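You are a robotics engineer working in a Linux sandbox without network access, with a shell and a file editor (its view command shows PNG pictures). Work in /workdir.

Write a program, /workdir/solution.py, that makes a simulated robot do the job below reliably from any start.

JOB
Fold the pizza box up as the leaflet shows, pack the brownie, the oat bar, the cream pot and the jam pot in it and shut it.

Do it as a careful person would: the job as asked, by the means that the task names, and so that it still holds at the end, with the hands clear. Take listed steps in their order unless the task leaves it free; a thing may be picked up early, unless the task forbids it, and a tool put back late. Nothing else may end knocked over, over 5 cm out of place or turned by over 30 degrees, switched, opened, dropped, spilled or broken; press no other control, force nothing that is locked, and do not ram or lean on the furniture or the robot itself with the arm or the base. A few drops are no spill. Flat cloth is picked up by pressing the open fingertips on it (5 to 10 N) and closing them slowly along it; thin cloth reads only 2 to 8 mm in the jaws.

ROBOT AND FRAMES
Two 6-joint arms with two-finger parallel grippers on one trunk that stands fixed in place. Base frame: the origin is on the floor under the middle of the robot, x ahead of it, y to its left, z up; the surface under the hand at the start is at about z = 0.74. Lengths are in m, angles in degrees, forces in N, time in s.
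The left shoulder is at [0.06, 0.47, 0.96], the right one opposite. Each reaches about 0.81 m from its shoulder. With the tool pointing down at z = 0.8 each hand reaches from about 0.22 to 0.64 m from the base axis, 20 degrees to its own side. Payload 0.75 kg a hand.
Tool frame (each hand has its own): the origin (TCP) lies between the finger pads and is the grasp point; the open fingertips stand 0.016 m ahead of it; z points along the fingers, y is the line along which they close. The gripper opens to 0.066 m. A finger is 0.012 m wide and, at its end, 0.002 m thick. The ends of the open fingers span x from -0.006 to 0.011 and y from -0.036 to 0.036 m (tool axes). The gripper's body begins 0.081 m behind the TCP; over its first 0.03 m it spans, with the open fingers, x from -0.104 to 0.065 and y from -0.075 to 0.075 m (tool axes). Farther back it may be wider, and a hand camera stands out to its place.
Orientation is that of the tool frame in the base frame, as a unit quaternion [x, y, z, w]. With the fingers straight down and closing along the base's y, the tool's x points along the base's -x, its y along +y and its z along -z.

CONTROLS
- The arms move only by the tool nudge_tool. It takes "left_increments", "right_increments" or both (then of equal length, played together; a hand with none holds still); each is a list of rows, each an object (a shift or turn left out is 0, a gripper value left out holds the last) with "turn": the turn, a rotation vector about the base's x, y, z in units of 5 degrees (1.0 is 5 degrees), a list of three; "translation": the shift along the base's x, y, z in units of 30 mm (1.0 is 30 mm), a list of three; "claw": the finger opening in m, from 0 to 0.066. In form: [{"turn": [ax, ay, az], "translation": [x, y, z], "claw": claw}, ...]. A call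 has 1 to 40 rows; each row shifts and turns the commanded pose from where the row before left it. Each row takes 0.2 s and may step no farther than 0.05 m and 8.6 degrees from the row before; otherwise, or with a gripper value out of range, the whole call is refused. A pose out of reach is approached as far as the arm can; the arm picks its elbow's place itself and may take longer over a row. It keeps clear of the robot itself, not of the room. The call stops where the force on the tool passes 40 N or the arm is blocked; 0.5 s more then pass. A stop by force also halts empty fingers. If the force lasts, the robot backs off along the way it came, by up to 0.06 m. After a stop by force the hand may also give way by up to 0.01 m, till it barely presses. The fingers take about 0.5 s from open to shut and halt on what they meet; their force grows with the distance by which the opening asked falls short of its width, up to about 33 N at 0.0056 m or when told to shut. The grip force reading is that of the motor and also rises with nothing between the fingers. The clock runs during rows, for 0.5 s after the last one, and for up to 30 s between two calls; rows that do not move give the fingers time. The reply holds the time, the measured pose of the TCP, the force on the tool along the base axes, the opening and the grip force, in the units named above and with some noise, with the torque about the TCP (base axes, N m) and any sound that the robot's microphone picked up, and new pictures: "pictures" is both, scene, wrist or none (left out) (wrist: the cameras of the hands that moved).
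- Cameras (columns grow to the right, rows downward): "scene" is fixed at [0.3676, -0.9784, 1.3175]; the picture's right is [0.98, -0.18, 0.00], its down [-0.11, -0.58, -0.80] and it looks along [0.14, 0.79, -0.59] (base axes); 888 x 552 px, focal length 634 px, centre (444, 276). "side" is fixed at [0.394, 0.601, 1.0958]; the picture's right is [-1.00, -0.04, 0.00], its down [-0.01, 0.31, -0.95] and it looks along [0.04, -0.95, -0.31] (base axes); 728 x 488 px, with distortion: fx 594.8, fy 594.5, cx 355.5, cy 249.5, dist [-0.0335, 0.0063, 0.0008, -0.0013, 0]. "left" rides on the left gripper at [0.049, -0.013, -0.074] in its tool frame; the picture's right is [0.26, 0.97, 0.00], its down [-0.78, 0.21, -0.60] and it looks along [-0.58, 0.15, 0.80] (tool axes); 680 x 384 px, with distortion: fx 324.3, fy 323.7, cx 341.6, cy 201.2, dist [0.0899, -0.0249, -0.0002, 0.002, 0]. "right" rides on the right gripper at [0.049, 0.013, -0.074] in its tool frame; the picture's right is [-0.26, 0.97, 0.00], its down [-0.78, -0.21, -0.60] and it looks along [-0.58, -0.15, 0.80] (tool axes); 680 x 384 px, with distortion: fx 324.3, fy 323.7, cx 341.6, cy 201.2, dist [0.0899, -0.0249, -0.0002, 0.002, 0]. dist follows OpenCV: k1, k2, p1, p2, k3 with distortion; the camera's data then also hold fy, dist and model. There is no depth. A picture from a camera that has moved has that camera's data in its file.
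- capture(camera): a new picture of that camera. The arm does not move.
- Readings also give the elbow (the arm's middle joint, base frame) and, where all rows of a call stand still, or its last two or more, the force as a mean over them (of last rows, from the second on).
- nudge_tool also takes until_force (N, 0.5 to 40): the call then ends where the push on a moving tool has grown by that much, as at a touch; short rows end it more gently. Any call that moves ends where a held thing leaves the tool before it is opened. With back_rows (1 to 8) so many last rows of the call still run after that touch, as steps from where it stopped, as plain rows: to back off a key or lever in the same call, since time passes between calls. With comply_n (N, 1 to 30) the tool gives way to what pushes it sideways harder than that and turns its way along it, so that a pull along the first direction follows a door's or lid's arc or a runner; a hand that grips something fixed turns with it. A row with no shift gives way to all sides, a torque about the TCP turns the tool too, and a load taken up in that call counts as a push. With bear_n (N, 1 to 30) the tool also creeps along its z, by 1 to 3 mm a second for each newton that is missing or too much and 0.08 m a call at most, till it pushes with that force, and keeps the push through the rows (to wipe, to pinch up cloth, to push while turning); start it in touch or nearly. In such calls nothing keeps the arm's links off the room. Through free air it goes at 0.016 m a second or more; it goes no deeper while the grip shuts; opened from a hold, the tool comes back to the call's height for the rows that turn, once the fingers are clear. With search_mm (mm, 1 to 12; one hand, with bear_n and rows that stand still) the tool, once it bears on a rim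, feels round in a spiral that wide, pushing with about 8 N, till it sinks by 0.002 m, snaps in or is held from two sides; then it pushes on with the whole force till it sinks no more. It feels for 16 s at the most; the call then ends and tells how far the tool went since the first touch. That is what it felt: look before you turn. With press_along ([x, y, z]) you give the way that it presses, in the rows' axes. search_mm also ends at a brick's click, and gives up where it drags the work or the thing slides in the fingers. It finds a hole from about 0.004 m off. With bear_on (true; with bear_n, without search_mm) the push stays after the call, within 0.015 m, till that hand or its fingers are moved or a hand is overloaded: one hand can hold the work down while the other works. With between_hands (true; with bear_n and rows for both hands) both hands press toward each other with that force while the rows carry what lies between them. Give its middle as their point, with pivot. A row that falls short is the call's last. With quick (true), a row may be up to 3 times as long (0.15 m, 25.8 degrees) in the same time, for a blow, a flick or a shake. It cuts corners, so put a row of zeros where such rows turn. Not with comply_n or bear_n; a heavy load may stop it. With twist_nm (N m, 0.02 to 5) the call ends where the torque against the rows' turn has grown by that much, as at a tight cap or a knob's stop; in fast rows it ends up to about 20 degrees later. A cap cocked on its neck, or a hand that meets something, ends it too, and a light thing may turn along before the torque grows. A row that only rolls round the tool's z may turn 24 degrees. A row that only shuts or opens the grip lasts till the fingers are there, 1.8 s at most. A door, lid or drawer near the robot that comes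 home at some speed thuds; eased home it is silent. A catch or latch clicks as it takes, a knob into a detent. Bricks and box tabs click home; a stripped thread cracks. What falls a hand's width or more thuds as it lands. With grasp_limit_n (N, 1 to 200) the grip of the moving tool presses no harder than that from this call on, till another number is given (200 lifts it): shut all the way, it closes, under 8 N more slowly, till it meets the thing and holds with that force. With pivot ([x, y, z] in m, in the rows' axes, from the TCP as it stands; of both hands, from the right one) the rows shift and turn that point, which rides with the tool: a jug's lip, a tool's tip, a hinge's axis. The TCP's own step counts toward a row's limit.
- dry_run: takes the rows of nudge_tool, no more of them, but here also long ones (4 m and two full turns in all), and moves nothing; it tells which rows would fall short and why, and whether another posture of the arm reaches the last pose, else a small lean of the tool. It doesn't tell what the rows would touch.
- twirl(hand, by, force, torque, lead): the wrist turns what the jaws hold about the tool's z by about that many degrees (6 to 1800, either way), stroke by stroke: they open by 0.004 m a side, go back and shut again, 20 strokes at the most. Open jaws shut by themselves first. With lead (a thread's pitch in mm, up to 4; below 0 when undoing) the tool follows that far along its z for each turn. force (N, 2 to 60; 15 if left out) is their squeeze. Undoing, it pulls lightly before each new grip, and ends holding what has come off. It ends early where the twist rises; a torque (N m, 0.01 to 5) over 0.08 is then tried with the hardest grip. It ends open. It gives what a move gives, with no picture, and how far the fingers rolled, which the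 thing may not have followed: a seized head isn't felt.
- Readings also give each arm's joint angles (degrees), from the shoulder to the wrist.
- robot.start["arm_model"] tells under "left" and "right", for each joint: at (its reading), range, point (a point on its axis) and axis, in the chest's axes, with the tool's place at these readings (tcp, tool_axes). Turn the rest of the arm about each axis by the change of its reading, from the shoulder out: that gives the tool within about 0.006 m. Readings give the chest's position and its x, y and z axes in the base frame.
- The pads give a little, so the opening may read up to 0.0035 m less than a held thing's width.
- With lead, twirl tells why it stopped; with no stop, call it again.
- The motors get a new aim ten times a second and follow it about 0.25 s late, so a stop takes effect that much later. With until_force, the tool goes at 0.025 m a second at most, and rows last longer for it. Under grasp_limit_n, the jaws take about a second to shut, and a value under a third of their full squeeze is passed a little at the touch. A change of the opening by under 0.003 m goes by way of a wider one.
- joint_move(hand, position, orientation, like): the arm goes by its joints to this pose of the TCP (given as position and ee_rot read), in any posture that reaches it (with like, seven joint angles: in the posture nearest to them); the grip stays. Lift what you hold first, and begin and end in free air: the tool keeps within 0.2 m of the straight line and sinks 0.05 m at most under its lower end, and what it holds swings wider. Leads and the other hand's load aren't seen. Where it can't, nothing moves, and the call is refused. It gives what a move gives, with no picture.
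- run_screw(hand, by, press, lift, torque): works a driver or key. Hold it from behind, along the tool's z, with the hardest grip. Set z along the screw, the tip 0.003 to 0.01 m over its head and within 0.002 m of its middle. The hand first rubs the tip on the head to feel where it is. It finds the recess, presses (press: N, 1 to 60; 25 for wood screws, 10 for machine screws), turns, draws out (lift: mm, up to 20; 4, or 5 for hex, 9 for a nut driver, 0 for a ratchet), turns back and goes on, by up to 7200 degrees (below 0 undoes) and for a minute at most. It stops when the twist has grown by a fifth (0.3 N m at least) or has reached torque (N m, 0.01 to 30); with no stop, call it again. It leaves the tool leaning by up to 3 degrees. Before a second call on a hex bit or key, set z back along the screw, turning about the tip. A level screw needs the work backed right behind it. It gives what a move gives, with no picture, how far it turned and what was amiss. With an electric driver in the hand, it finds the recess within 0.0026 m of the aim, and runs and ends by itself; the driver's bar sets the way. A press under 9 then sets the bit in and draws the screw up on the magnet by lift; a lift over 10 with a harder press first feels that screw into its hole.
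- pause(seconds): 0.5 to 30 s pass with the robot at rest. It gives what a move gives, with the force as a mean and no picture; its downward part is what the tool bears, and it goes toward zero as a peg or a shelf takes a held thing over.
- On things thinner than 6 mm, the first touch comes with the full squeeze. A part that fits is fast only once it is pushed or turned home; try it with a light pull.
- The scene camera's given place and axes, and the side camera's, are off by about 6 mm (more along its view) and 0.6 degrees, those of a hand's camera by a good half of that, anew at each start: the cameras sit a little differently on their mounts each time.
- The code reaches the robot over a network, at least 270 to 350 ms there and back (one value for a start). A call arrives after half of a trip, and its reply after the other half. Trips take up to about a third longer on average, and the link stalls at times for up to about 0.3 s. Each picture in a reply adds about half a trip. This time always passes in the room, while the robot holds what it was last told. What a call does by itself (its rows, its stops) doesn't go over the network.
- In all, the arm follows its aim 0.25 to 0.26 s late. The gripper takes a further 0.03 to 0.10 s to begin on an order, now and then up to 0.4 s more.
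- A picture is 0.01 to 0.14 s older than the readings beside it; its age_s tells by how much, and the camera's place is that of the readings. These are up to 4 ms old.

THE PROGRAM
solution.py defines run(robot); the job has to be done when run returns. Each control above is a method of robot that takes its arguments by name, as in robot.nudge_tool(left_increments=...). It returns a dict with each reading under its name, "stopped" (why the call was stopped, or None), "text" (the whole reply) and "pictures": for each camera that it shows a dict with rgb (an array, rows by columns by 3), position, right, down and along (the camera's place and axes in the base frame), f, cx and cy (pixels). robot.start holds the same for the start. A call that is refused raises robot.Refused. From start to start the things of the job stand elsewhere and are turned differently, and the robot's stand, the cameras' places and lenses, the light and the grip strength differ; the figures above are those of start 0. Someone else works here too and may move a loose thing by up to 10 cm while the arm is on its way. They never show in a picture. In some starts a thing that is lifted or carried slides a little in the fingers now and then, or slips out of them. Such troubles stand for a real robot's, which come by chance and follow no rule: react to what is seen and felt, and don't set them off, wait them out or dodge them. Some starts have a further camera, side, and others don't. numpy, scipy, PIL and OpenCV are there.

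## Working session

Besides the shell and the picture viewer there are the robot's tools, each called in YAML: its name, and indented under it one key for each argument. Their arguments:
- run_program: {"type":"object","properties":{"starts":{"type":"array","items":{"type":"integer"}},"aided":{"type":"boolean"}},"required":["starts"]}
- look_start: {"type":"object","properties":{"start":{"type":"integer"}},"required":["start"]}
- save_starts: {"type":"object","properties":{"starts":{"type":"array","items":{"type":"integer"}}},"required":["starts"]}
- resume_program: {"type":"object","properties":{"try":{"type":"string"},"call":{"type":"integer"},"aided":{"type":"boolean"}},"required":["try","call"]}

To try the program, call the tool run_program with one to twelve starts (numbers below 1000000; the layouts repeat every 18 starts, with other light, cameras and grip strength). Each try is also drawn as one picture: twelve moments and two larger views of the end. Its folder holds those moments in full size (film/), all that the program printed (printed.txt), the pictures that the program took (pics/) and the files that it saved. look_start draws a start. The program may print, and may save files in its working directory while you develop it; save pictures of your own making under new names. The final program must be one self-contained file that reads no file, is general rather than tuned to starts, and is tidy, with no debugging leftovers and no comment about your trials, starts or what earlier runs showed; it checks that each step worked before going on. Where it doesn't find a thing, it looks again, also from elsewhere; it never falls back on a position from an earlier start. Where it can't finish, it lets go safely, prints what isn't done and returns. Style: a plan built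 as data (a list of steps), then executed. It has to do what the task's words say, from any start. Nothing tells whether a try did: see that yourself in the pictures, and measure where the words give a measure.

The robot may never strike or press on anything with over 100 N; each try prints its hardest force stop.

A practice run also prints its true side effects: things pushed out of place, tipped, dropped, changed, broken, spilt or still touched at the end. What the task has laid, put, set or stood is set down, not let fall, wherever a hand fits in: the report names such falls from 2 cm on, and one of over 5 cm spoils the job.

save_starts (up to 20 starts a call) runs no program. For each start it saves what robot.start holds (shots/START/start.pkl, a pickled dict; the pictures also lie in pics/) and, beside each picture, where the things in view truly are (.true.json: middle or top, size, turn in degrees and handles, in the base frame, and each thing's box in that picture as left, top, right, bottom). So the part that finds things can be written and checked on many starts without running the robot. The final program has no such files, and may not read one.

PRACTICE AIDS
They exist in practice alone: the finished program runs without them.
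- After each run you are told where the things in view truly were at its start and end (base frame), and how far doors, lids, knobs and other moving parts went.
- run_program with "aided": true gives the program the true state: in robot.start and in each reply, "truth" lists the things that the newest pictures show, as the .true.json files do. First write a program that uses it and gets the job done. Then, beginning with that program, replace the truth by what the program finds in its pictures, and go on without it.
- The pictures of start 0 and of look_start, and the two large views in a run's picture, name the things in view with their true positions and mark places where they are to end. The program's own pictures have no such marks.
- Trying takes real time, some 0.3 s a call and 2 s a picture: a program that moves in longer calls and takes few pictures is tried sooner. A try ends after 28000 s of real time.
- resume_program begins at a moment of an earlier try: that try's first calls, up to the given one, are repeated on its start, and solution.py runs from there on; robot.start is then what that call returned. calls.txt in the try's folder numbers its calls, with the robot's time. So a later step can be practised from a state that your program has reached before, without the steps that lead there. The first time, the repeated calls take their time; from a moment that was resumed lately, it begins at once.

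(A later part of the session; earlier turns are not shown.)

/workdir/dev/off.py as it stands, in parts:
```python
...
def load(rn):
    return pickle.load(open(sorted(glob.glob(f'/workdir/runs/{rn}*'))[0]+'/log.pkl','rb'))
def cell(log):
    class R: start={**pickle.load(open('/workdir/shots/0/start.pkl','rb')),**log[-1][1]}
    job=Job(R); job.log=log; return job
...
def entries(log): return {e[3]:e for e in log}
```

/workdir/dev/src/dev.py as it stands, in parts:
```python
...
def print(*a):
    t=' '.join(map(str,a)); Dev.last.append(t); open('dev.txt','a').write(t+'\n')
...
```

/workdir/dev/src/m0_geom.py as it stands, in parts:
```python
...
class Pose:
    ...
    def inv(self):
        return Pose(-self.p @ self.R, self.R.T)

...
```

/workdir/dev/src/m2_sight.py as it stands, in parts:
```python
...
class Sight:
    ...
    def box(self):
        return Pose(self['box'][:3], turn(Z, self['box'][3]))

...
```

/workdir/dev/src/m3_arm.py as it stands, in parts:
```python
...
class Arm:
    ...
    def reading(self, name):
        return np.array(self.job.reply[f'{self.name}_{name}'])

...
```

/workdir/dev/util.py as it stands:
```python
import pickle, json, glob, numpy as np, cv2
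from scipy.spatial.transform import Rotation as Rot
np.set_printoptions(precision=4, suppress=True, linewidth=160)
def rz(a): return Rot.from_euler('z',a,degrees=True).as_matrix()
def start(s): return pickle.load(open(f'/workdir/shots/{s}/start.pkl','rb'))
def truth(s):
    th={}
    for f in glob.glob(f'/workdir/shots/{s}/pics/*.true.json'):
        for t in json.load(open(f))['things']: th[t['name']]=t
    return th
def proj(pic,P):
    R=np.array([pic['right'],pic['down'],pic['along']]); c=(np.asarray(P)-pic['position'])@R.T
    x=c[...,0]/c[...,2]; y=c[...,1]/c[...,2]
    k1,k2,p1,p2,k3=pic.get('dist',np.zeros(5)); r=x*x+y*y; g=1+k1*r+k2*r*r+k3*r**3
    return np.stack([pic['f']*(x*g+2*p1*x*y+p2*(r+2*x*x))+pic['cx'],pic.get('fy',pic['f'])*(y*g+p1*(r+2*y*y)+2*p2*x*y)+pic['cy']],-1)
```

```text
truly, parts that move: pizza box right front ear turns from 90 (shut) to 0 (open) degrees: -0 at the start, -27.9 to 136.2 on the way, 89.5 at the end; pizza box inner wall turns from 90 (shut) to 0 (open) degrees: 0 at the start, 0 to 109.9 on the way, 85.5 at the end; pizza box wall top turns from 90 (shut) to 0 (open) degrees: 0 at the start, -0.1 to 105.7 on the way, 93.5 at the end; pizza box front wall turns from 90 (shut) to 0 (open) degrees: -0 at the start, -0.2 to 92.8 on the way, 89.3 at the end; pizza box right side turns from 90 (shut) to 0 (open) degrees: 0 at the start, 0 to 146.3 on the way, 89.7 at the end; pizza box left front ear turns from 90 (shut) to 0 (open) degrees: -0 at the start, -23 to 132.5 on the way, 89.5 at the end; pizza box left side turns from 90 (shut) to 0 (open) degrees: 0 at the start, 0 to 144.2 on the way, 89.7 at the end; pizza box right back ear turns from 90 (shut) to 0 (open) degrees: 0 at the start, -27.9 to 149.2 on the way, 89.3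 at the end
MARK 901 shut_ t=1887
END BW=87 FW=89 IW=86 LBE=89 LFE=90 LW=90 LS=90 lid=94 LF=86 RBE=89 RFE=90 RW=95 RS=90 WT=94 box=[ 401. -204.  741.] -173.0 tilt=0

start 83: the program ran to its end; ended at 1538 s after 739 calls; force stops 0; side effects: none; picture: runs/099_start83/film.png
truly, at the start (base frame, m): pizza box middle [0.438, -0.229, 0.741], turned 147.0 degrees; brownie middle [0.475, 0.068, 0.757], turned 174.0 degrees; pizza box inside top [0.437, -0.231, 0.743], turned 147.0 degrees; oat bar middle [0.384, 0.088, 0.755], turned -103.0 degrees; cream pot middle [0.495, 0.176, 0.755], turned 170.0 degrees; jam pot middle [0.406, 0.192, 0.755], turned 170.0 degrees; pizza box right side middle [0.347, -0.171, 0.741], turned to 0.0 degrees (shut 90.0, open 0.0); pizza box right front ear middle [0.41, -0.074, 0.741], turned to 0.0 degrees (shut 90.0, open 0.0); pizza box right back ear middle [0.286, -0.266, 0.741], turned to 0.0 degrees (shut 90.0, open 0.0); snack tray middle [0.44, 0.13, 0.742], turned 170.0 degrees; pizza box front wall middle [0.499, -0.134, 0.741], turned to -0.0 degrees (shut 90.0, open 0.0); pizza box wall top middle [0.513, -0.113, 0.741], turned to -0.0 degrees (shut 90.0, open 0.0); pizza box back wall middle [0.377, -0.325, 0.741], turned to -0.0 degrees (shut 90.0, open 0.0); pizza box inner wall middle [0.526, -0.092, 0.741], turned to 0.0 degrees (shut 90.0, open 0.0); pizza box right lid wing middle [0.234, -0.364, 0.741], turned to 0.0 degrees (shut 90.0, open 0.0); pizza box left side middle [0.529, -0.288, 0.741], turned to 0.0 degrees (shut 90.0, open 0.0)
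truly, at the end (base frame, m): pizza box middle [0.401, -0.204, 0.741], turned -173.0 degrees; brownie middle [0.433, -0.244, 0.755], turned -173.0 degrees; pizza box inside top [0.402, -0.206, 0.743], turned -173.0 degrees; oat bar middle [0.41, -0.144, 0.776], turned -82.0 degrees; cream pot middle [0.495, 0.176, 0.755], turned 170.0 degrees; jam pot middle [0.406, 0.192, 0.755], turned 170.0 degrees; pizza box wall top middle [0.391, -0.117, 0.784], turned to 94.7 degrees (shut 90.0, open 0.0); pizza box inner wall middle [0.391, -0.12, 0.763], turned to 84.4 degrees (shut 90.0, open 0.0); pizza box front wall middle [0.39, -0.113, 0.763], turned to 89.4 degrees (shut 90.0, open 0.0); pizza box left front ear middle [0.45, -0.109, 0.763], turned to 89.5 degrees (shut 90.0, open 0.0); pizza box right front ear middle [0.332, -0.124, 0.763], turned to 89.5 degrees (shut 90.0, open 0.0); pizza box left side middle [0.487, -0.194, 0.763], turned to 89.7 degrees (shut 90.0, open 0.0); pizza box right side middle [0.315, -0.215, 0.763], turned to 89.7 degrees (shut 90.0, open 0.0); pizza box left back ear middle [0.474, -0.286, 0.763], turned to 87.3 degrees (shut 90.0, open 0.0); pizza box right back ear middle [0.35, -0.301, 0.763], turned to 86.9 degrees (shut 90.0, open 0.0); pizza box back wall middle [0.414, -0.312, 0.756], turned to 41.4 degrees (shut 90.0, open 0.0)
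truly, parts that move: pizza box right side turns from 90 (shut) to 0 (open) degrees: 0 at the start, 0 to 142.4 on the way, 89.7 at the end; pizza box right front ear turns from 90 (shut) to 0 (open) degrees: 0 at the start, -17.9 to 137.3 on the way, 89.5 at the end; pizza box right back ear turns from 90 (shut) to 0 (open) degrees: 0 at the start, -17.9 to 147 on the way, 86.9 at the end; pizza box front wall turns from 90 (shut) to 0 (open) degrees: -0 at the start, -0.2 to 93.8 on the way, 89.4 at the end; pizza box wall top turns from 90 (shut) to 0 (open) degrees: -0 at the start, -0 to 111.3 on the way, 94.7 at the end; pizza box back wall turns from 90 (shut) to 0 (open) degrees: -0 at the start, -0.3 to 42.6 on the way, 41.4 at the end; pizza box inner wall turns from 90 (shut) to 0 (open) degrees: 0 at the start, -1.1 to 108.8 on the way, 84.4 at the end; pizza box right lid wing turns from 90 (shut) to 0 (open) degrees: 0 at the start, 0 to 161.5 on the way, 96.3 at the end
TROUBLE 738 pack oat bar the oat bar does not get into the box
END BW=41 FW=89 IW=84 LBE=87 LFE=90 LW=91 LS=90 lid=13 LF=75 RBE=87 RFE=90 RW=96 RS=90 WT=95 box=[ 401. -204.  741.] -173.0 tilt=0
```

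```bash
cd /workdir/dev; cp -r src old/src_099; grep -h "MODE" ../runs/099_*/dev.log | tr '\n' ' '; echo; echo 83; awk '/MARK.*let_g/{f=1} f' ../runs/099_start83/dev.log | cut -c1-200 | head -50
```

```text
edge 320 MODE 1 edge 280 MODE 2 edge 252 MODE 0 edge 272 MODE 2 edge 228 MODE 1 edge 256 MODE 2 edge 272 MODE 1 edge 252 MODE 1 edge 216 MODE 0 edge 212 MODE 1 edge 320 MODE 1 edge 284 MODE 1 
83
MARK 576 let_g t=1238
  spot 579 pack brownie l brownie 260 0.92 [472.  70. 745.] e=[-3.  2.] eyaw=-1 z=757 tilt=0 inbox=[-103. -269.]
  spot 579 pack brownie l oat bar 260 0.29 [380.  93. 745.] e=[-4.  5.] eyaw=2 z=755 tilt=0 inbox=[ -14. -303.]
  spot 579 pack brownie l jam pot 260 1.36 [404. 193. 745.] e=[-2.  1.] eyaw=10 z=755 tilt=0 inbox=[ -50. -399.]
  spot 579 pack brownie l cream pot 260 0.67 [493. 176. 745.] e=[-2.  0.] eyaw=10 z=755 tilt=0 inbox=[-136. -371.]
  spot 581 pack brownie l brownie 100 0.84 [477.  70. 745.] e=[2. 2.] eyaw=-1 z=757 tilt=0 inbox=[-108. -268.]
  carry 581 left brownie tilt 10 room 41 t=1251
  spot 584 pack brownie l brownie 50 0.78 [477.  70. 745.] e=[2. 2.] eyaw=-1 z=757 tilt=0 inbox=[-108. -268.]
  spot 600 pack brownie l brownie 100 0.74 [327. -54. 740.] e=[-0.7  2.5] eyaw=-2 z=752 tilt=0 inbox=[  56. -164.]
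  see 603 pack brownie  WT=90/95 IW=89/84 box=[ 402. -208.  187.] e=[ 0.6 -4.2] t=1290
  spot 605 pack brownie r brownie 100 0.85 [326. -60. 740.] e=[-1.7 -3.5] eyaw=2 z=752 tilt=0 inbox=[  57. -157.]
  carry 605 right brownie tilt 0 room 21 t=1294
  spot 610 pack brownie r brownie 50 0.78 [325. -58. 740.] e=[-2.7 -1.5] eyaw=-0 z=752 tilt=0 inbox=[  58. -159.]
  spot 624 pack brownie r brownie 100 0.83 [ 430. -249.  743.] e=[-2.5 -5.7] eyaw=-0 z=755 tilt=0 inbox=[-24.  44.]
MARK 624 pack brownie t=1325
  spot 627 pack oat bar l oat bar 260 0.30 [381.  89. 745.] e=[-3.  1.] eyaw=0 z=755 tilt=0 inbox=[ -14. -298.]
  spot 629 pack oat bar l oat bar 260 0.63 [380.  89. 745.] e=[-4.  1.] eyaw=0 z=755 tilt=0 inbox=[ -13. -298.]
  spot 631 pack oat bar l oat bar 100 0.77 [381.  82. 745.] e=[-3. -6.] eyaw=2 z=755 tilt=0 inbox=[ -14. -291.]
  carry 631 left oat bar tilt 10 room 77 t=1343
  spot 636 pack oat bar l oat bar 50 0.63 [386.  89. 745.] e=[2. 1.] eyaw=-2 z=755 tilt=0 inbox=[ -19. -297.]
  spot 638 pack oat bar l oat bar 100 0.66 [381.  81. 745.] e=[-3. -7.] eyaw=2 z=755 tilt=0 inbox=[ -13. -290.]
  spot 640 pack oat bar l oat bar 100 0.56 [380.  80. 745.] e=[-4. -8.] eyaw=0 z=755 tilt=0 inbox=[ -12. -289.]
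  carry 640 left oat bar tilt 10 room 78 t=1355
  spot 645 pack oat bar l oat bar 50 0.60 [384.  82. 745.] e=[ 0. -6.] eyaw=0 z=755 tilt=0 inbox=[ -17. -290.]
  spot 658 pack oat bar l oat bar 100 0.73 [323. -48. 740.] e=[-1.  2.] eyaw=2 z=750 tilt=0 inbox=[  59. -168.]
  see 661 pack oat bar  WT=90/95 IW=89/84 box=[ 402. -208.  187.] e=[ 0.6 -4.4] t=1393
  spot 663 pack oat bar r oat bar 100 0.78 [325. -52. 740.] e=[ 1. -2.] eyaw=0 z=750 tilt=0 inbox=[  58. -164.]
  carry 663 right oat bar tilt 0 room 55 t=1398
  spot 666 pack oat bar r oat bar 50 0.82 [324. -52. 740.] e=[ 0. -2.] eyaw=-2 z=750 tilt=0 inbox=[  59. -164.]
672 pack oat bar r p=[-28.8 -34.7  68.9] d=[ 1.2 -1.7  3.9] dr=[-0.2  0.2 -0.2] F=[ 4.  3. -1.] w=23.4 g=0 stopped in row 4 (right hand): the held thing left the tool; the commanded pose   
  spot 675 pack oat bar r oat bar 100 1.00 [ 406. -135.  745.] e=[-3.9  9.4] eyaw=1 z=776 tilt=43 inbox=[-13. -73.]
  see 677 pack oat bar  WT=90/95 IW=89/84 box=[ 402. -209.  187.] e=[ 1.1 -4.6] t=1425
  spot 679 pack oat bar r oat bar 100 0.70 [ 409. -135.  745.] e=[-0.9  9.4] eyaw=1 z=776 tilt=43 inbox=[-16. -73.]
  carry 679 right oat bar tilt 0 room -17 t=1430
  spot 681 pack oat bar r oat bar 50 0.72 [ 405. -126.  745.] e=[-4.9 18.4] eyaw=3 z=776 tilt=43 inbox=[-13. -82.]
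  spot 683 pack oat bar r oat bar 100 0.67 [ 407. -134.  745.] e=[-2.9 10.4] eyaw=1 z=776 tilt=43 inbox=[-14. -74.]
  see 685 pack oat bar  WT=90/95 IW=89/84 box=[ 402. -209.  187.] e=[ 0.7 -4.7] t=1441
  spot 687 pack oat bar r oat bar 100 0.69 [ 408. -135.  745.] e=[-1.9  9.4] eyaw=1 z=776 tilt=43 inbox=[-15. -73.]
  carry 687 right oat bar tilt 0 room -17 t=1446
  spot 692 pack oat bar r oat bar 50 0.73 [ 414. -125.  745.] e=[ 4.1 19.4] eyaw=-14 z=776 tilt=43 inbox=[-22. -82.]
  spot 694 pack oat bar r oat bar 100 0.63 [ 410. -135.  745.] e=[0.1 9.4] eyaw=-7 z=776 tilt=43 inbox=[-17. -73.]
  see 696 pack oat bar  WT=90/95 IW=89/84 box=[ 402. -209.  187.] e=[ 0.7 -4.6] t=1460
  spot 698 pack oat bar r oat bar 100 0.73 [ 411. -135.  745.] e=[1.1 9.4] eyaw=-9 z=776 tilt=43 inbox=[-18. -72.]
  carry 698 right oat bar tilt 0 room -17 t=1465
  spot 700 pack oat bar r oat bar 50 0.73 [ 407. -127.  745.] e=[-2.9 17.4] eyaw=2 z=776 tilt=43 inbox=[-15. -81.]
  spot 702 pack oat bar r oat bar 100 0.66 [ 412. -133.  745.] e=[ 2.1 11.4] eyaw=-11 z=776 tilt=43 inbox=[-19. -74.]
  see 704 pack oat bar  WT=90/95 IW=89/84 box=[ 402. -209.  187.] e=[ 0.7 -4.6] t=1476
  spot 706 pack oat bar r oat bar 100 0.71 [ 411. -135.  745.] e=[1.1 9.4] eyaw=-9 z=776 tilt=43 inbox=[-18. -72.]
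  carry 706 right oat bar tilt 0 room -18 t=1480
  spot 708 pack oat bar r oat bar 50 0.73 [ 407. -126.  745.] e=[-2.9 18.4] eyaw=2 z=776 tilt=43 inbox=[-15. -82.]
```

```bash
cd /workdir/dev; cat ../runs/099_start81/dev.log | cut -c1-230
```

```text
MARK 11 surve t=28
edge 212 MODE 1
  see 34 make_  LS=29/28 box=[ 336. -198.  211.] e=[ 1.3 -0.3] t=69
  SHORT 42 make_ ["row 5 (row 5: the arm can't take that pose from this posture; short by 0.004 m and 2.0 degrees)"]
  see 48 make_  LS=81/81 LBE=-9/-0 box=[ 334. -200.  211.] e=[ 1.8 -0.1] t=106
  see 55 make_  LS=81/81 LBE=-7/-0 box=[ 399. -273.  175.] e=[1.9 0.4] t=123
MARK 55 make_ t=123
  see 58 fold RS  LBE=-7/-0 box=[ 399. -274.  175.] e=[ 1.5 -0.5] t=129
  see 78 fold RS  RS=31/32 LBE=-8/-0 box=[ 399. -273.  175.] e=[ 1.7 -0.5] t=164
89 fold RS r in[-24.5   5. ] out[-12.1  16.5] F=[-1. -1.  6.] slid=2 q4=19,83 w=16.9 g=2 stopped in row 1 (right hand): the held thing left the tool; the commanded pose   
  see 92 fold RS  RS=78/83 RFE=-7/-2 RBE=-9/-2 LBE=-8/-0 box=[ 424. -275.  173.] e=[ 5.1 -1.4] t=200
  see 105 fold RS  RS=80/92 RFE=-7/-31 RBE=-9/-31 LBE=-8/-0 box=[ 421. -275.  173.] e=[ 2. -1.] t=233
  see 119 fold RS  RS=79/94 RFE=-7/-38 RBE=-9/-38 LBE=-8/-0 box=[ 421. -275.  173.] e=[ 1.2 -0.9] t=266
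  see 133 fold RS  RS=79/94 RFE=-9/-38 RBE=-9/-38 LBE=-8/-0 box=[ 421. -275.  173.] e=[ 1.1 -0.6] t=300
  see 147 fold RS  RS=79/94 RFE=-7/-38 RBE=-9/-38 LBE=-8/-0 box=[ 420. -275.  174.] e=[ 1.8 -1.2] t=334
157 fold RS r in[-46.2   4.6] out[-19.   20.9] F=[-1.  0. 10.] slid=2 q4=15,75 w=31.7 g=0 stopped in row 5 (right hand): the force on the tool passed its limit at 40 N (t  
  see 160 fold RS  RS=75/94 RFE=-8/-38 RBE=-10/-38 LBE=-9/-0 box=[ 433. -275.  173.] e=[ 1.1 -1.2] t=367
  see 162 fold RS  RS=75/94 RFE=-8/-38 RBE=-10/-38 LBE=-10/-0 box=[ 433. -275.  173.] e=[ 1.2 -1.2] t=367
  see 170 fold RS  RS=77/79 RFE=-8/-26 RBE=-10/-29 LBE=-10/-0 box=[ 399. -279.  175.] e=[ 1.4 -1.6] t=385
  see 184 fold RS  RS=79/94 RFE=-10/-38 RBE=-9/-39 LBE=-11/-0 box=[ 400. -279.  175.] e=[ 1.6 -1.8] t=418
MARK 184 fold RS t=418
MARK 184 set_s t=418
  see 187 fold LS  RS=79/94 RFE=-10/-38 RBE=-9/-39 LBE=-10/-0 box=[ 400. -278.  175.] e=[ 2.2 -0.9] t=423
  see 200 fold LS  RS=79/94 RFE=-10/-38 RBE=-10/-39 LS=87/87 box=[ 400. -278.  174.] e=[1.8 0.4] t=453
MARK 200 fold LS t=453
  see 203 fold_ RFE  RS=79/94 RFE=-10/-38 RBE=-10/-38 box=[ 400. -278.  174.] e=[ 2. -0.] t=458
  see 215 fold_ RFE  RS=78/92 RFE=6/40 RBE=-11/-38 box=[ 402. -282.  176.] e=[ 1.8 -1.8] t=480
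  see 218 fold_ RFE  RS=79/92 RFE=6/40 RBE=-11/-38 box=[ 403. -281.  176.] e=[ 2.6 -1.4] t=486
  see 229 fold_ RFE  RS=80/92 RFE=5/44 RBE=-11/-38 box=[ 403. -282.  177.] e=[ 2.4 -1.2] t=507
  see 232 fold_ RFE  RS=81/92 RFE=5/44 RBE=-12/-38 box=[ 404. -282.  177.] e=[ 2.9 -0.8] t=512
  see 244 fold_ RFE  RS=83/92 RFE=3/45 RBE=-12/-38 box=[ 404. -284.  178.] e=[ 1.9 -1.4] t=534
  see 246 fold_ RFE  RS=83/92 RFE=-2/45 RBE=-12/-38 box=[ 404. -285.  178.] e=[ 1.8 -1.9] t=534
  see 249 fold_ RFE  RS=83/92 RFE=-1/45 RBE=-12/-38 box=[ 404. -284.  178.] e=[ 1.7 -1.4] t=542
  see 260 fold_ RFE  RS=79/91 RFE=6/46 RBE=-12/-38 box=[ 404. -285.  177.] e=[ 2.3 -2.1] t=561
  see 263 fold_ RFE  RS=79/91 RFE=6/46 RBE=-13/-38 box=[ 405. -285.  177.] e=[ 2.8 -1.9] t=567
  see 275 fold_ RFE  RS=82/92 RFE=-1/46 RBE=-13/-38 box=[ 406. -288.  179.] e=[ 2.4 -1.7] t=589
  see 277 fold_ RFE  RS=82/92 RFE=3/46 RBE=-14/-38 box=[ 407. -288.  179.] e=[ 2.6 -1.8] t=589
TROUBLE 277 fold_ RFE the right front ear does not stay in
END LBE=-11 LFE=-11 LS=87 RBE=-38 RFE=46 RS=92 box=[ 404. -286.  742.] 179.0 tilt=0
```

```bash
cd /workdir/dev; awk '/MARK.*LBE/{f=1} f' ../runs/099_start79/dev.log | cut -c1-230 | head -24
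```

```text
MARK 272 fold_ LBE t=588
290 fold WT r in[-13.8   4. ] out[25.7 34.7] F=[-0.  0.  3.] slid=-1 q4=73,32 w=50.0 g=0 stopped in row 7 (right hand): the held thing left the tool; the commanded pose   
  see 294 fold WT  WT=14/10 IW=2/8 box=[ 403. -287.  169.] e=[ 8.9 -0. ] t=630
  see 309 fold WT  WT=27/10 IW=3/23 box=[ 398. -306.  170.] e=[ 8.5 -0.4] t=658
  see 312 fold WT  WT=27/10 IW=3/23 box=[ 399. -306.  170.] e=[ 8.8 -0.5] t=664
  see 319 fold WT  WT=27/10 IW=3/23 RS=80/81 box=[ 403. -275.  170.] e=[ 8.  -0.6] t=677
  see 322 fold WT  WT=26/10 IW=3/23 box=[ 403. -275.  170.] e=[ 8.1 -1.1] t=684
  see 336 fold WT  WT=65/16 IW=2/58 box=[ 402. -277.  169.] e=[9.1 0.1] t=717
MARK 336 fold WT t=717
  see 339 fold FW  WT=65/16 IW=2/58 box=[ 402. -277.  169.] e=[8.7 0.5] t=722
348 fold FW r in[-8.4  4.3] out[26.6 36. ] F=[-2.  0.  4.] slid=-2 q4=86,36 w=47.2 g=10 stopped in row 7 (right hand): the force on the tool passed its limit at 40 N (t  
  see 352 fold FW  FW=17/20 WT=69/16 IW=2/58 RS=78/81 LS=78/76 box=[ 401. -291.  170.] e=[ 9.  -0.2] t=746
  see 367 fold FW  FW=46/45 WT=62/16 IW=2/58 RS=78/81 LS=78/76 box=[ 400. -297.  170.] e=[ 9.8 -0.5] t=774
  see 380 fold FW  FW=52/51 WT=63/15 IW=2/58 RS=77/81 LS=78/76 box=[ 398. -305.  169.] e=[10.7  1.9] t=804
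MARK 380 fold FW t=804
381 lock_ r in[-35.3 100.7] out[ 30.7 102.1] F=[-1. -1.  3.] slid=10 q4=2,54 w=66.0 g=0   FW=51 IW=58 LBE=87 LFE=78 LS=76 RBE=85 RFE=82 RS=81 WT=15 box=[ 387. -307.  741.] 170.0 tilt=0
  see 383 lock_  WT=63/15 IW=2/58 box=[ 398. -308.  169.] e=[10.7 -0.8] t=810
384 lock_ r in[-8.  30.8] out[21.4 24.4] F=[-0. -1.  4.] slid=11 q4=-23,27 w=30.0 g=0   FW=51 IW=58 LBE=87 LFE=78 LS=76 RBE=85 RFE=82 RS=81 WT=15 box=[ 387. -307.  741.] 170.0 tilt=0
385 lock_ r in[ 5.5 27. ] out[ 7.3 26.6] F=[-1. -1.  4.] slid=9 q4=-24,27 w=1.8 g=33   FW=51 IW=58 LBE=87 LFE=78 LS=76 RBE=85 RFE=82 RS=78 WT=15 box=[ 389. -308.  742.] 170.0 tilt=0
386 lock_ r in[-4.9 27.2] out[-2.7 27.5] F=[6. 4. 4.] slid=4 q4=7,44 w=2.2 g=33   FW=50 IW=58 LBE=87 LFE=78 LS=76 RBE=85 RFE=88 RS=92 WT=15 box=[ 394. -305.  741.] 169.0 tilt=0
387 lock_ r in[-13.8  25.5] out[16.1 25.1] F=[-6. -3. -4.] slid=6 q4=-0,37 w=29.9 g=0   FW=50 IW=58 LBE=87 LFE=78 LS=76 RBE=85 RFE=84 RS=87 WT=15 box=[ 392. -306.  741.] 168.0 tilt=0
388 lock_ r in[-34.9  95.8] out[31.  95.4] F=[ 0. -0. -5.] slid=6 q4=1,51 w=65.9 g=0   FW=50 IW=58 LBE=87 LFE=78 LS=76 RBE=85 RFE=84 RS=87 WT=15 box=[ 392. -306.  741.] 168.0 tilt=0
  see 390 lock_  WT=63/15 IW=2/58 RS=84/87 box=[ 401. -306.  168.] e=[ 9.2 -0.3] t=825
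391 lock_ r in[-35.4  96.9] out[30.5 96. ] F=[-3. -1.  3.] slid=-9 q4=2,65 w=65.9 g=0   FW=50 IW=58 LBE=87 LFE=78 LS=76 RBE=85 RFE=84 RS=87 WT=15 box=[ 392. -306.  741.] 168.0 tilt=0
```

```bash
cd /workdir/dev; cat > lg.py <<'E'
# lg.py run a b : compact list of calls
from off import *
rn=sys.argv[1]; a,b=map(int,sys.argv[2:4]); log=load(rn); E=entries(log); job=cell(log); S=job.sight
st=pickle.load(open(glob.glob(f'/workdir/runs/{rn}*')[0]+'/states.pkl','rb'))
for n in range(1,b+1):
    e=E[n]; job.reply={**job.reply,**e[1]}
    if n in st: S.x=st[n]['x']
    if n<a: continue
    c,kw,_=e[2]
    if c=='capture': print(n,'cap',kw['camera']); continue
    h='left' if 'left_increments' in kw else 'right'; arm=getattr(job,h); now=S.box.inv()@arm.pose; half=now.R[:,1]*arm.width/2
    print(n,e[0],h[0],len(kw.get(h+'_increments',[])),{k:v for k,v in kw.items() if 'incr' not in k and k!='pictures'},now.p-half,now.p+half,'w=%.1f g=%.0f'%(arm.width,arm.reading('finger_force')),(arm.reading('wrist_force')@S.box.R).round(),(e[1].get('stopped') or '')[:70],e[1].get('heard') or '')
E
python3 lg.py 099_start79 273 336; python3 v.py 099_79 3 800 274-275:r 274-275:s 293-294:r 293-294:s 308-309:r 308-309:s
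```

```text
273 fold WT r 27 {} [   1.1 -109.7   84.7] [   0.3 -175.6   81.8] w=66.0 g=0 [-2. -2.  1.]  
274 cap scene
275 cap right
276 fold WT r 7 {} [   1.8 -119.4   17.6] [   2.  -185.2   12.9] w=66.0 g=0 [-2. -1.  2.]  
277 fold WT r 2 {} [  -0.3 -122.4    9.8] [  -0.1 -188.2    4.9] w=66.0 g=0 [6. 7. 2.]  
278 fold WT r 2 {} [  -0.9 -122.    10.1] [  -0.8 -187.8    5. ] w=66.0 g=0 [-0.  0. -1.]  
279 fold WT r 2 {} [   0.5 -120.8    6.9] [   0.6 -186.6    1.9] w=66.0 g=0 [-1. -1.  3.]  
280 fold WT r 3 {} [   1.8 -119.4    4.7] [   1.4 -185.2   -0.3] w=66.0 g=0 [-3. -1. 19.]  
281 fold WT r 2 {} [   2.2 -119.5    2.5] [   1.8 -185.3    1.3] w=65.8 g=0 [-6. -8. 20.]  
282 fold WT r 3 {} [   2.2 -119.4    2.8] [   2.  -185.2   -0.2] w=65.8 g=0 [ 3.  5. 20.]  
283 fold WT r 6 {'grasp_limit_n': 8} [   2.2 -120.1    2.7] [   2.1 -183.1   -0.1] w=63.0 g=7 [ -8. -13.  20.]  
284 fold WT r 1 {} [   2.2 -119.9    2.4] [   2.1 -182.9    1.8] w=63.0 g=7 [ -6. -11.  22.]  
285 fold WT r 3 {} [   2.  -119.7    2.7] [   2.  -185.4    2.4] w=65.7 g=0 [ 4.  3. 24.]  
286 fold WT r 2 {} [   2.2 -119.9    2.5] [   2.  -185.7   -0.4] w=65.8 g=0 [ 4.  7. 22.]  
287 fold WT r 4 {'grasp_limit_n': 11} [   2.1 -121.5    2.6] [   2.1 -184.1   -0.2] w=62.7 g=10 [ -1. -10.  22.]  
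288 fold WT r 3 {'grasp_limit_n': 10} [   2.2 -120.2    2.5] [   2.5 -181.6   10.7] w=62.0 g=9 [ -3. -13.  23.]  
289 fold WT r 4 {'grasp_limit_n': 7} [   2.5 -119.9    3.2] [   2.7 -175.9   24.7] w=60.0 g=9 [ -7. -14.  23.]  
290 fold WT r 7 {'grasp_limit_n': 4} [   5.4 -120.8    4. ] [   4.7 -160.3   34.7] w=50.0 g=0 [0. 0. 3.] stopped in row 7 (right hand): the held thing left the tool; the comma 
291 fold WT r 5 {'grasp_limit_n': 5} [   4.5 -120.9    3.5] [   4.3 -169.6   40.6] w=61.2 g=0 [ 8.  9. 19.]  
292 fold WT r 10 {'grasp_limit_n': 200} [  -0.1 -109.1   83.1] [   0.5 -175.1   83. ] w=66.0 g=0 [6. 7. 0.]  
293 cap scene
294 cap right
295 fold WT r 7 {} [   0.3 -118.5   18.2] [   0.3 -184.5   17.3] w=66.0 g=0 [-1.  0.  3.]  
296 fold WT r 2 {} [   1.7 -118.3    8. ] [   1.5 -184.3    6.8] w=66.0 g=0 [4. 4. 2.]  
297 fold WT r 2 {} [  -0.2 -120.2    7.5] [   0.3 -186.2    7.3] w=66.0 g=0 [ 1. -1. -1.]  
298 fold WT r 1 {} [  -2.8 -120.4    7.5] [  -2.9 -186.4    7.2] w=66.0 g=0 [-2. -2.  2.]  
299 fold WT r 3 {} [  -0.7 -117.7    2.6] [  -0.8 -183.6    1.7] w=65.9 g=0 [-5. -6. 26.]  
300 fold WT r 4 {'grasp_limit_n': 11} [  -0.2 -117.7    2.7] [  -0.2 -179.4    2.3] w=61.7 g=9 [ -6. -15.  21.]  
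301 fold WT r 2 {'grasp_limit_n': 10} [  -0.2 -116.6    2.8] [   0.1 -176.8    9.9] w=60.6 g=8 [ -6. -14.  20.]  
302 fold WT r 4 {'grasp_limit_n': 7} [   0.1 -116.7    3.2] [   0.4 -169.7   23.8] w=56.9 g=8 [ -5. -10.  23.]  
303 fold WT r 5 {'grasp_limit_n': 4} [   3.3 -118.     4.2] [   3.  -149.8   29.7] w=40.8 g=0 [ -1. -11.  28.]  
304 fold WT r 3 {'grasp_limit_n': 7} [   3.4 -116.9    3.8] [   2.8 -151.7   34.8] w=46.6 g=0 [-3. -8. 21.]  
305 fold WT r 0 {'seconds': 2} [   3.4 -116.7    3.7] [   2.8 -151.1   34.4] w=46.2 g=0 [-3. -8. 22.]  
306 fold WT r 5 {'grasp_limit_n': 5} [   3.1 -117.3    3.6] [   2.3 -160.1   41.8] w=57.4 g=0 [ 7.  7. 12.]  
307 fold WT r 11 {'grasp_limit_n': 200} [  -3.3 -109.8   87.2] [  -3.7 -175.8   87.7] w=66.0 g=0 [ 5.  6. -0.]  
308 cap scene
309 cap right
310 fold WT r 15 {} [ 53.6  -1.2 101.5] [119.6  -0.4 103.4] w=66.0 g=0 [-2. -1.  4.]  
311 cap scene
312 cap right
313 fold WT r 9 {} [75.7  0.6 29.9] [105.4   0.4  25.4] w=30.0 g=0 [-1. -0.  3.]  
314 fold WT r 4 {} [89.9  1.  27. ] [91.6  1.  26.8] w=1.8 g=33 [1. 1. 4.]  
315 fold WT r 6 {} [ 92.1 -30.8  26.9] [ 93.9 -30.7  26.6] w=1.8 g=33 [4. 7. 5.]  
316 fold WT r 4 {} [ 78.7 -31.2  28.9] [108.1 -31.2  24.4] w=29.8 g=0 [ 1. -1.  0.]  
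317 fold WT r 4 {} [ 57.3 -31.1  95.2] [123.1 -30.6  94.7] w=65.8 g=0 [ 1.  0. -5.]  
318 cap scene
319 cap right
320 fold WT r 15 {} [   1.4 -109.9   82.6] [   1.  -175.6   81.1] w=65.8 g=0 [-1. -1.  3.]  
321 cap scene
322 cap right
323 fold WT r 7 {} [   1.7 -114.    16.4] [   1.9 -179.8   15.4] w=65.8 g=0 [-1. -1.  3.]  
324 fold WT r 2 {} [  -0.5 -117.8    8.8] [  -0.4 -183.6    8.5] w=65.8 g=0 [3. 3. 3.]  
325 fold WT r 2 {} [   0.  -113.4    7.6] [  -0.3 -179.2    6.7] w=65.8 g=0 [-3. -6. -1.]  
326 fold WT r 2 {} [  -0.8 -115.2    7. ] [  -0.8 -181.     6.5] w=65.8 g=0 [1. 3. 2.]  
327 fold WT r 3 {} [   0.  -114.3    2.7] [   0.4 -180.1    2. ] w=65.8 g=0 [ 1.  3. 21.]  
328 fold WT r 3 {'grasp_limit_n': 10} [   0.3 -113.9    2.7] [   0.8 -164.    10.7] w=50.7 g=0 [ -6. -12.  21.]  
329 fold WT r 4 {'grasp_limit_n': 7} [   0.8 -112.2    3.3] [   1.1 -157.7   22.1] w=49.2 g=0 [ -8. -13.  18.]  
330 fold WT r 5 {'grasp_limit_n': 4} [   1.7 -110.7    3.9] [   1.7 -145.2   32.3] w=44.7 g=0 [-4. -9. 20.]  
331 fold WT r 8 {'grasp_limit_n': 7} [   2.8 -110.9    4. ] [   2.4 -127.3   18.7] w=22.0 g=0 [-1. -6. 22.]  
332 fold WT r 0 {'seconds': 8} [   3.  -110.7    4. ] [   2.6 -127.    18.6] w=21.9 g=0 [-3. -6. 22.]  
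333 fold WT r 11 {'grasp_limit_n': 5} [   1.6 -113.1    3.8] [   0.3 -161.4   47. ] w=64.9 g=0 [ 6.  7. 16.]  
334 fold WT r 11 {'grasp_limit_n': 200} [  -2.3 -111.8   87.9] [  -2.7 -177.8   88.3] w=66.0 g=0 [5. 7. 1.]  
335 cap scene
336 cap right
```

View /workdir/dev/a.png

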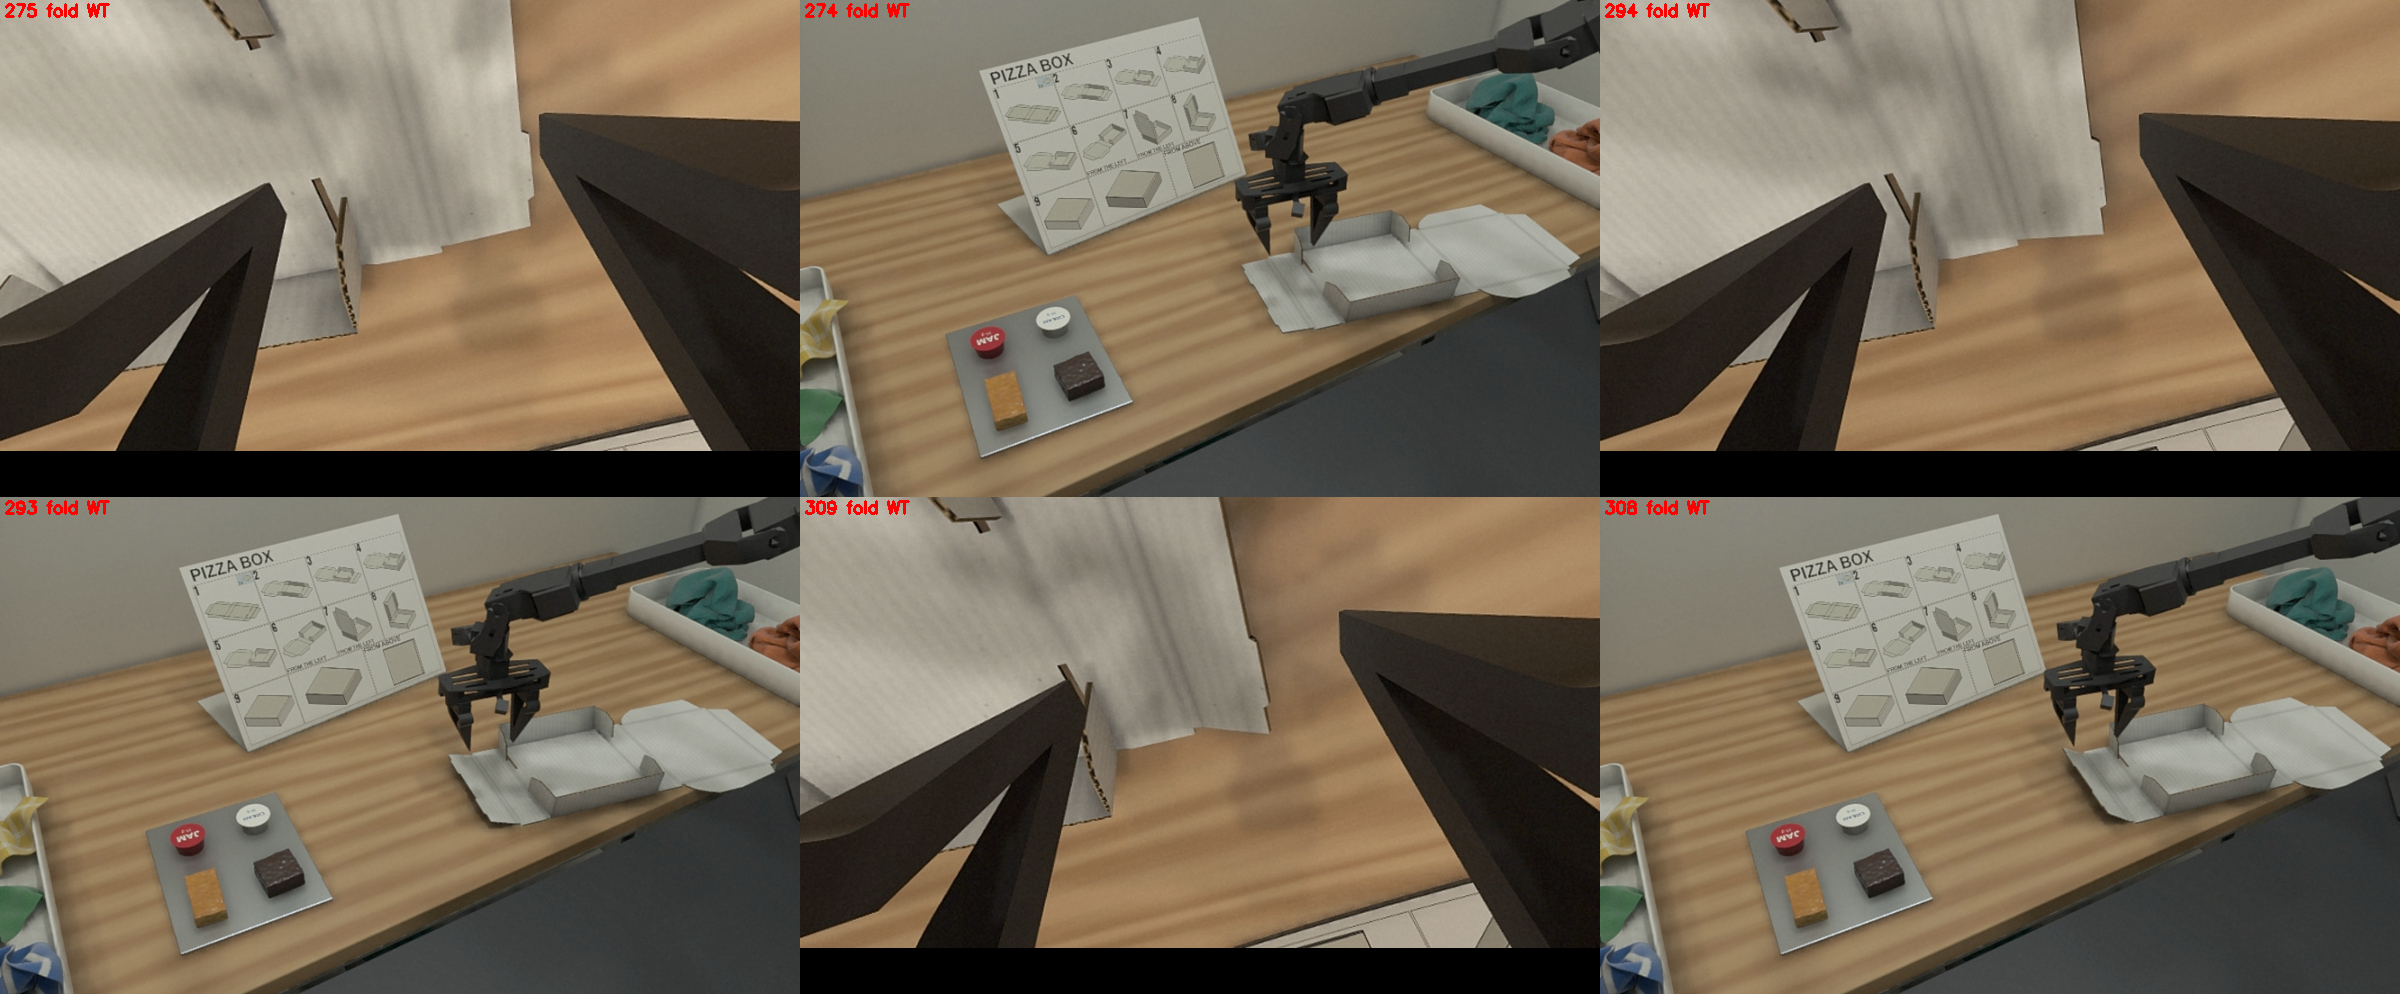

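```bash
cd /workdir/dev; for r in ../runs/09[789]_*; do echo -n "${r: -7} "; grep -B2 -E "^  see [0-9]+ fold WT" $r/dev.log | grep "see" | sed -E 's/.*see ([0-9]+) fold_? ?([A-Z]+) .*box=\[ *([0-9]+)\. +(-[0-9]+)\..*/\2@\1:\3,\4/' | tr '\n' ' '; grep -E "^  see [0-9]+ fold WT" $r/dev.log | grep -oE "(WT|IW)=[0-9/]+" | tr '\n' ' '; grep -cE "^[0-9]+ fold WT.*left the tool" $r/dev.log; done
```

```text
start36 LBE@283:414,-261 WT@305:412,-265 WT@320:409,-269 WT@333:407,-272 WT=18/20 WT=35/37 WT=66/66 0
start38 LBE@294:400,-283 WT@317:398,-285 WT@329:395,-293 WT@343:394,-295 WT=17/20 WT=27/29 WT=65/65 1
start39 LBE@275:386,-268 WT@298:385,-272 WT@313:384,-275 WT@326:382,-278 WT=18/20 WT=33/34 WT=65/66 0
start41 WT@310:390,-290 WT@324:389,-294 WT@338:388,-296 WT=11/14 WT=29/30 WT=65/66 1
start43 LBE@300:385,-272 WT@322:384,-275 WT@334:382,-285 WT@347:381,-286 WT=16/20 WT=27/30 WT=65/66 2
start44 LBE@291:401,-280 WT@313:400,-283 WT@328:400,-285 WT=20/20 WT=63/61 0
start46 LBE@278:423,-282 WT@301:423,-283 WT@315:422,-285 WT@328:421,-286 WT=19/20 WT=37/37 WT=67/67 0
start47 LBE@265:381,-263 WT@287:380,-271 WT@300:379,-280 WT@313:377,-283 WT=17/19 WT=29/30 WT=65/66 1
start49 WT@298:385,-284 WT@312:383,-291 WT@326:382,-292 WT=14/17 WT=26/28 WT=65/66 2
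start51 WT@293:372,-287 WT@305:402,-277 WT@322:399,-281 WT@335:397,-283 WT=13/16 WT=28/32 WT=64/65 1
start52 WT@306:394,-302 WT@320:391,-312 WT@330:401,-277 WT@347:400,-280 WT=13/15 WT=24/24 WT=66/66 2
start53 LBE@309:400,-279 WT@331:400,-281 WT@343:396,-290 WT@356:392,-298 WT=21/20 WT=32/29 WT=64/61 1
start37 LBE@288:401,-278 WT@310:400,-280 WT@323:396,-292 WT@336:395,-294 WT=19/20 WT=27/28 WT=63/64 1
start40 LBE@273:391,-271 WT@295:391,-271 WT@309:389,-273 WT@323:386,-276 WT=19/21 WT=37/37 WT=65/65 0
start42 LBE@281:391,-271 WT@304:389,-272 WT@319:387,-278 WT@333:386,-278 WT=17/20 WT=33/35 WT=65/66 0
start45 LBE@283:400,-277 WT@306:399,-278 WT@320:396,-287 WT@333:395,-289 WT=18/20 WT=32/32 WT=63/64 1
start48 LBE@260:379,-278 WT@282:376,-281 WT@297:375,-284 WT@310:374,-285 WT=18/20 WT=33/36 WT=65/66 0
start50 LBE@269:378,-273 WT@291:376,-277 WT@304:374,-292 WT@316:400,-275 WT@334:398,-277 WT=17/20 WT=24/26 WT=65/66 1
start56 WT@308:387,-280 WT@322:385,-284 WT@335:384,-286 WT=14/17 WT=28/30 WT=65/65 2
start57 LBE@280:388,-265 WT@303:386,-266 WT@318:386,-268 WT@332:384,-271 WT=19/20 WT=36/37 WT=66/67 0
start62 LBE@352:403,-278 WT@375:401,-283 WT@388:399,-291 WT@402:398,-294 WT=16/20 WT=24/27 WT=65/66 1
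start67 LBE@265:371,-277 WT@277:400,-276 WT@300:398,-276 WT@313:397,-280 WT@327:394,-282 WT=17/21 WT=32/34 WT=65/66 1
start69 LBE@268:392,-262 WT@291:390,-272 WT@303:387,-282 WT@316:385,-285 WT=15/17 WT=26/26 WT=64/65 1
start70 LBE@265:380,-265 WT@288:379,-268 WT@302:378,-269 WT@316:376,-271 WT=18/20 WT=34/36 WT=64/65 0
start72 LBE@276:419,-260 WT@299:419,-262 WT@314:418,-264 WT@327:416,-267 WT=18/21 WT=36/37 WT=65/65 0
start73 WT@317:389,-285 WT@331:388,-290 WT@345:388,-292 WT=12/13 WT=27/28 WT=65/66 1
start74 LBE@288:383,-264 WT@311:382,-267 WT@325:379,-274 WT@338:377,-276 WT=18/20 WT=28/30 WT=64/64 1
start75 LBE@283:375,-277 WT@305:374,-279 WT@320:373,-281 WT=20/21 WT=67/66 0
start76 WT@318:371,-292 WT@330:400,-277 WT@346:396,-294 WT@361:394,-295 WT=13/15 WT=23/25 WT=64/64 2
start77 WT@327:375,-285 WT@340:373,-293 WT@351:400,-274 WT@367:397,-278 WT=17/16 WT=32/30 WT=64/62 2
start78 WT@302:396,-295 WT@315:390,-314 WT@326:399,-276 WT@343:397,-282 WT=14/17 WT=24/27 WT=55/56 3
start79 WT@294:403,-287 WT@309:398,-306 WT@312:399,-306 WT@319:403,-275 WT@322:403,-275 WT@336:402,-277 WT=14/10 IW=2/8 WT=27/10 IW=3/23 WT=27/10 IW=3/23 WT=27/10 IW=3/23 WT=26/10 IW=3/23 WT=65/16 IW=2/58 1
start80 LBE@319:405,-275 WT@342:406,-277 WT@354:402,-287 WT@367:400,-292 WT=16/20 WT=27/28 WT=61/63 1
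start81 0
start82 WT@302:414,-269 WT@315:410,-287 WT@328:407,-292 WT=16/16 WT=27/26 WT=63/62 1
start83 LBE@279:402,-279 WT@302:399,-282 WT@316:398,-285 WT@330:396,-289 WT=18/20 WT=34/36 WT=64/65 0
```

```bash
cd /workdir/dev; python3 lg.py 099_start80 1 400 | grep -E "fold WT" | head -34
```

```text
320 fold WT r 31 {} [   1.  -107.7   87.2] [   0.1 -173.7   84.9] w=66.1 g=0 [-1. -2.  3.]  
323 fold WT r 7 {} [   1.7 -120.5   17.5] [   1.9 -186.4   12.4] w=66.1 g=0 [-2. -2.  2.]  
324 fold WT r 2 {} [  -0.6 -122.5   10.2] [  -0.6 -188.4    5.3] w=66.1 g=0 [4. 8. 3.]  
325 fold WT r 2 {} [   0.  -121.5   10.5] [  -0.  -187.4    5.4] w=66.1 g=0 [ 1.  1. -1.]  
326 fold WT r 2 {} [   0.4 -121.5    5.8] [   0.3 -187.4    1.1] w=66.1 g=0 [1. 1. 2.]  
327 fold WT r 3 {} [   0.6 -121.3    4.5] [   0.5 -187.    -0.4] w=65.9 g=0 [ 2.  0. 19.]  
328 fold WT r 2 {} [   0.8 -121.1    2.2] [   0.8 -187.     1.5] w=65.9 g=0 [-5. -8. 23.]  
329 fold WT r 3 {} [   0.7 -121.2    2.5] [   0.8 -187.1   -0.4] w=65.9 g=0 [ 6.  7. 24.]  
330 fold WT r 6 {'grasp_limit_n': 8} [   0.5 -121.8    2.2] [   0.6 -184.3   -0.4] w=62.5 g=5 [ -5. -12.  25.]  
331 fold WT r 1 {} [   0.7 -121.8    2. ] [   0.7 -184.3    1.9] w=62.5 g=5 [-5. -9. 28.]  
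332 fold WT r 3 {} [   0.9 -121.6    2.3] [   1.  -187.7    2.1] w=66.1 g=0 [ 7.  8. 25.]  
333 fold WT r 2 {} [   0.5 -121.8    2.7] [   0.6 -187.5   -0.2] w=65.7 g=0 [ 7.  9. 24.]  
334 fold WT r 4 {'grasp_limit_n': 11} [   0.4 -123.3    2.4] [   0.7 -185.5   -0.1] w=62.3 g=9 [ -6. -17.  25.]  
335 fold WT r 3 {'grasp_limit_n': 10} [   1.2 -123.2    1.7] [   1.3 -184.2   10. ] w=61.6 g=10 [ -4. -13.  25.]  
336 fold WT r 4 {'grasp_limit_n': 7} [   1.9 -123.4    1.8] [   2.1 -178.9   23.7] w=59.6 g=9 [ -6. -16.  23.]  
337 fold WT r 7 {'grasp_limit_n': 4} [   2.7 -122.7    3.1] [   2.7 -166.2   37.8] w=55.6 g=2 [ -4. -13.  24.]  
338 fold WT r 0 {'seconds': 2} [   2.8 -122.3    3.1] [   2.7 -165.8   37.8] w=55.6 g=3 [ -3. -13.  24.]  
339 fold WT r 5 {'grasp_limit_n': 5} [   3.  -122.2    3.1] [   2.1 -173.3   43.6] w=65.2 g=0 [ 8.  7. 16.]  
340 fold WT r 10 {'grasp_limit_n': 200} [  -2.3 -111.7   84.3] [  -2.5 -177.8   85.2] w=66.1 g=0 [7. 7. 1.]  
343 fold WT r 7 {} [   0.9 -117.8   16.8] [   1.2 -183.9   15.1] w=66.1 g=0 [-0.  0.  2.]  
344 fold WT r 2 {} [   0.2 -118.2    9.3] [  -0.1 -184.3    9.1] w=66.1 g=0 [-1. -1.  2.]  
345 fold WT r 2 {} [   0.2 -119.8    3.6] [   0.1 -185.9    3.3] w=66.1 g=0 [4. 7. 3.]  
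346 fold WT r 3 {} [  -0.9 -120.8    2. ] [  -0.7 -186.5    1.6] w=65.7 g=0 [-7. -9. 26.]  
347 fold WT r 4 {'grasp_limit_n': 11} [  -0.3 -119.2    1.9] [   0.2 -178.6    1.5] w=59.4 g=10 [ -7. -17.  22.]  
348 fold WT r 2 {'grasp_limit_n': 10} [   0.8 -117.7    1.8] [   1.4 -175.6    8.7] w=58.3 g=8 [ -7. -16.  21.]  
349 fold WT r 4 {'grasp_limit_n': 7} [   2.  -117.7    2. ] [   2.1 -168.6   21.4] w=54.5 g=4 [ -6. -15.  20.]  
350 fold WT r 5 {'grasp_limit_n': 4} [   3.9 -117.4    3.5] [   3.5 -154.8   33.7] w=48.1 g=0 [2. 1. 5.] stopped in row 5 (right hand): the held thing left the tool; the comma 
351 fold WT r 5 {'grasp_limit_n': 5} [   3.6 -117.6    3. ] [   3.3 -163.9   40.5] w=59.6 g=0 [ 6.  7. 16.]  
352 fold WT r 10 {'grasp_limit_n': 200} [  -1.2 -109.8   82.9] [  -0.6 -175.9   83.1] w=66.1 g=0 [5. 7. 0.]  
355 fold WT r 7 {} [   1.6 -114.2   18.1] [   1.8 -180.3   16.9] w=66.1 g=0 [-0. -1.  2.]  
356 fold WT r 2 {} [  -0.2 -115.     9. ] [   0.1 -181.1    8.3] w=66.1 g=0 [1. 1. 2.]  
357 fold WT r 2 {} [  -0.7 -116.2    4. ] [  -0.7 -182.3    3.7] w=66.1 g=0 [1. 2. 3.]  
358 fold WT r 3 {} [  -0.7 -116.     1.9] [  -0.7 -181.5    1.7] w=65.5 g=0 [-7. -8. 27.]  
359 fold WT r 3 {'grasp_limit_n': 10} [  -0.1 -116.1    1.5] [   0.1 -166.9   10. ] w=51.5 g=0 [ -7. -12.  24.]  
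```

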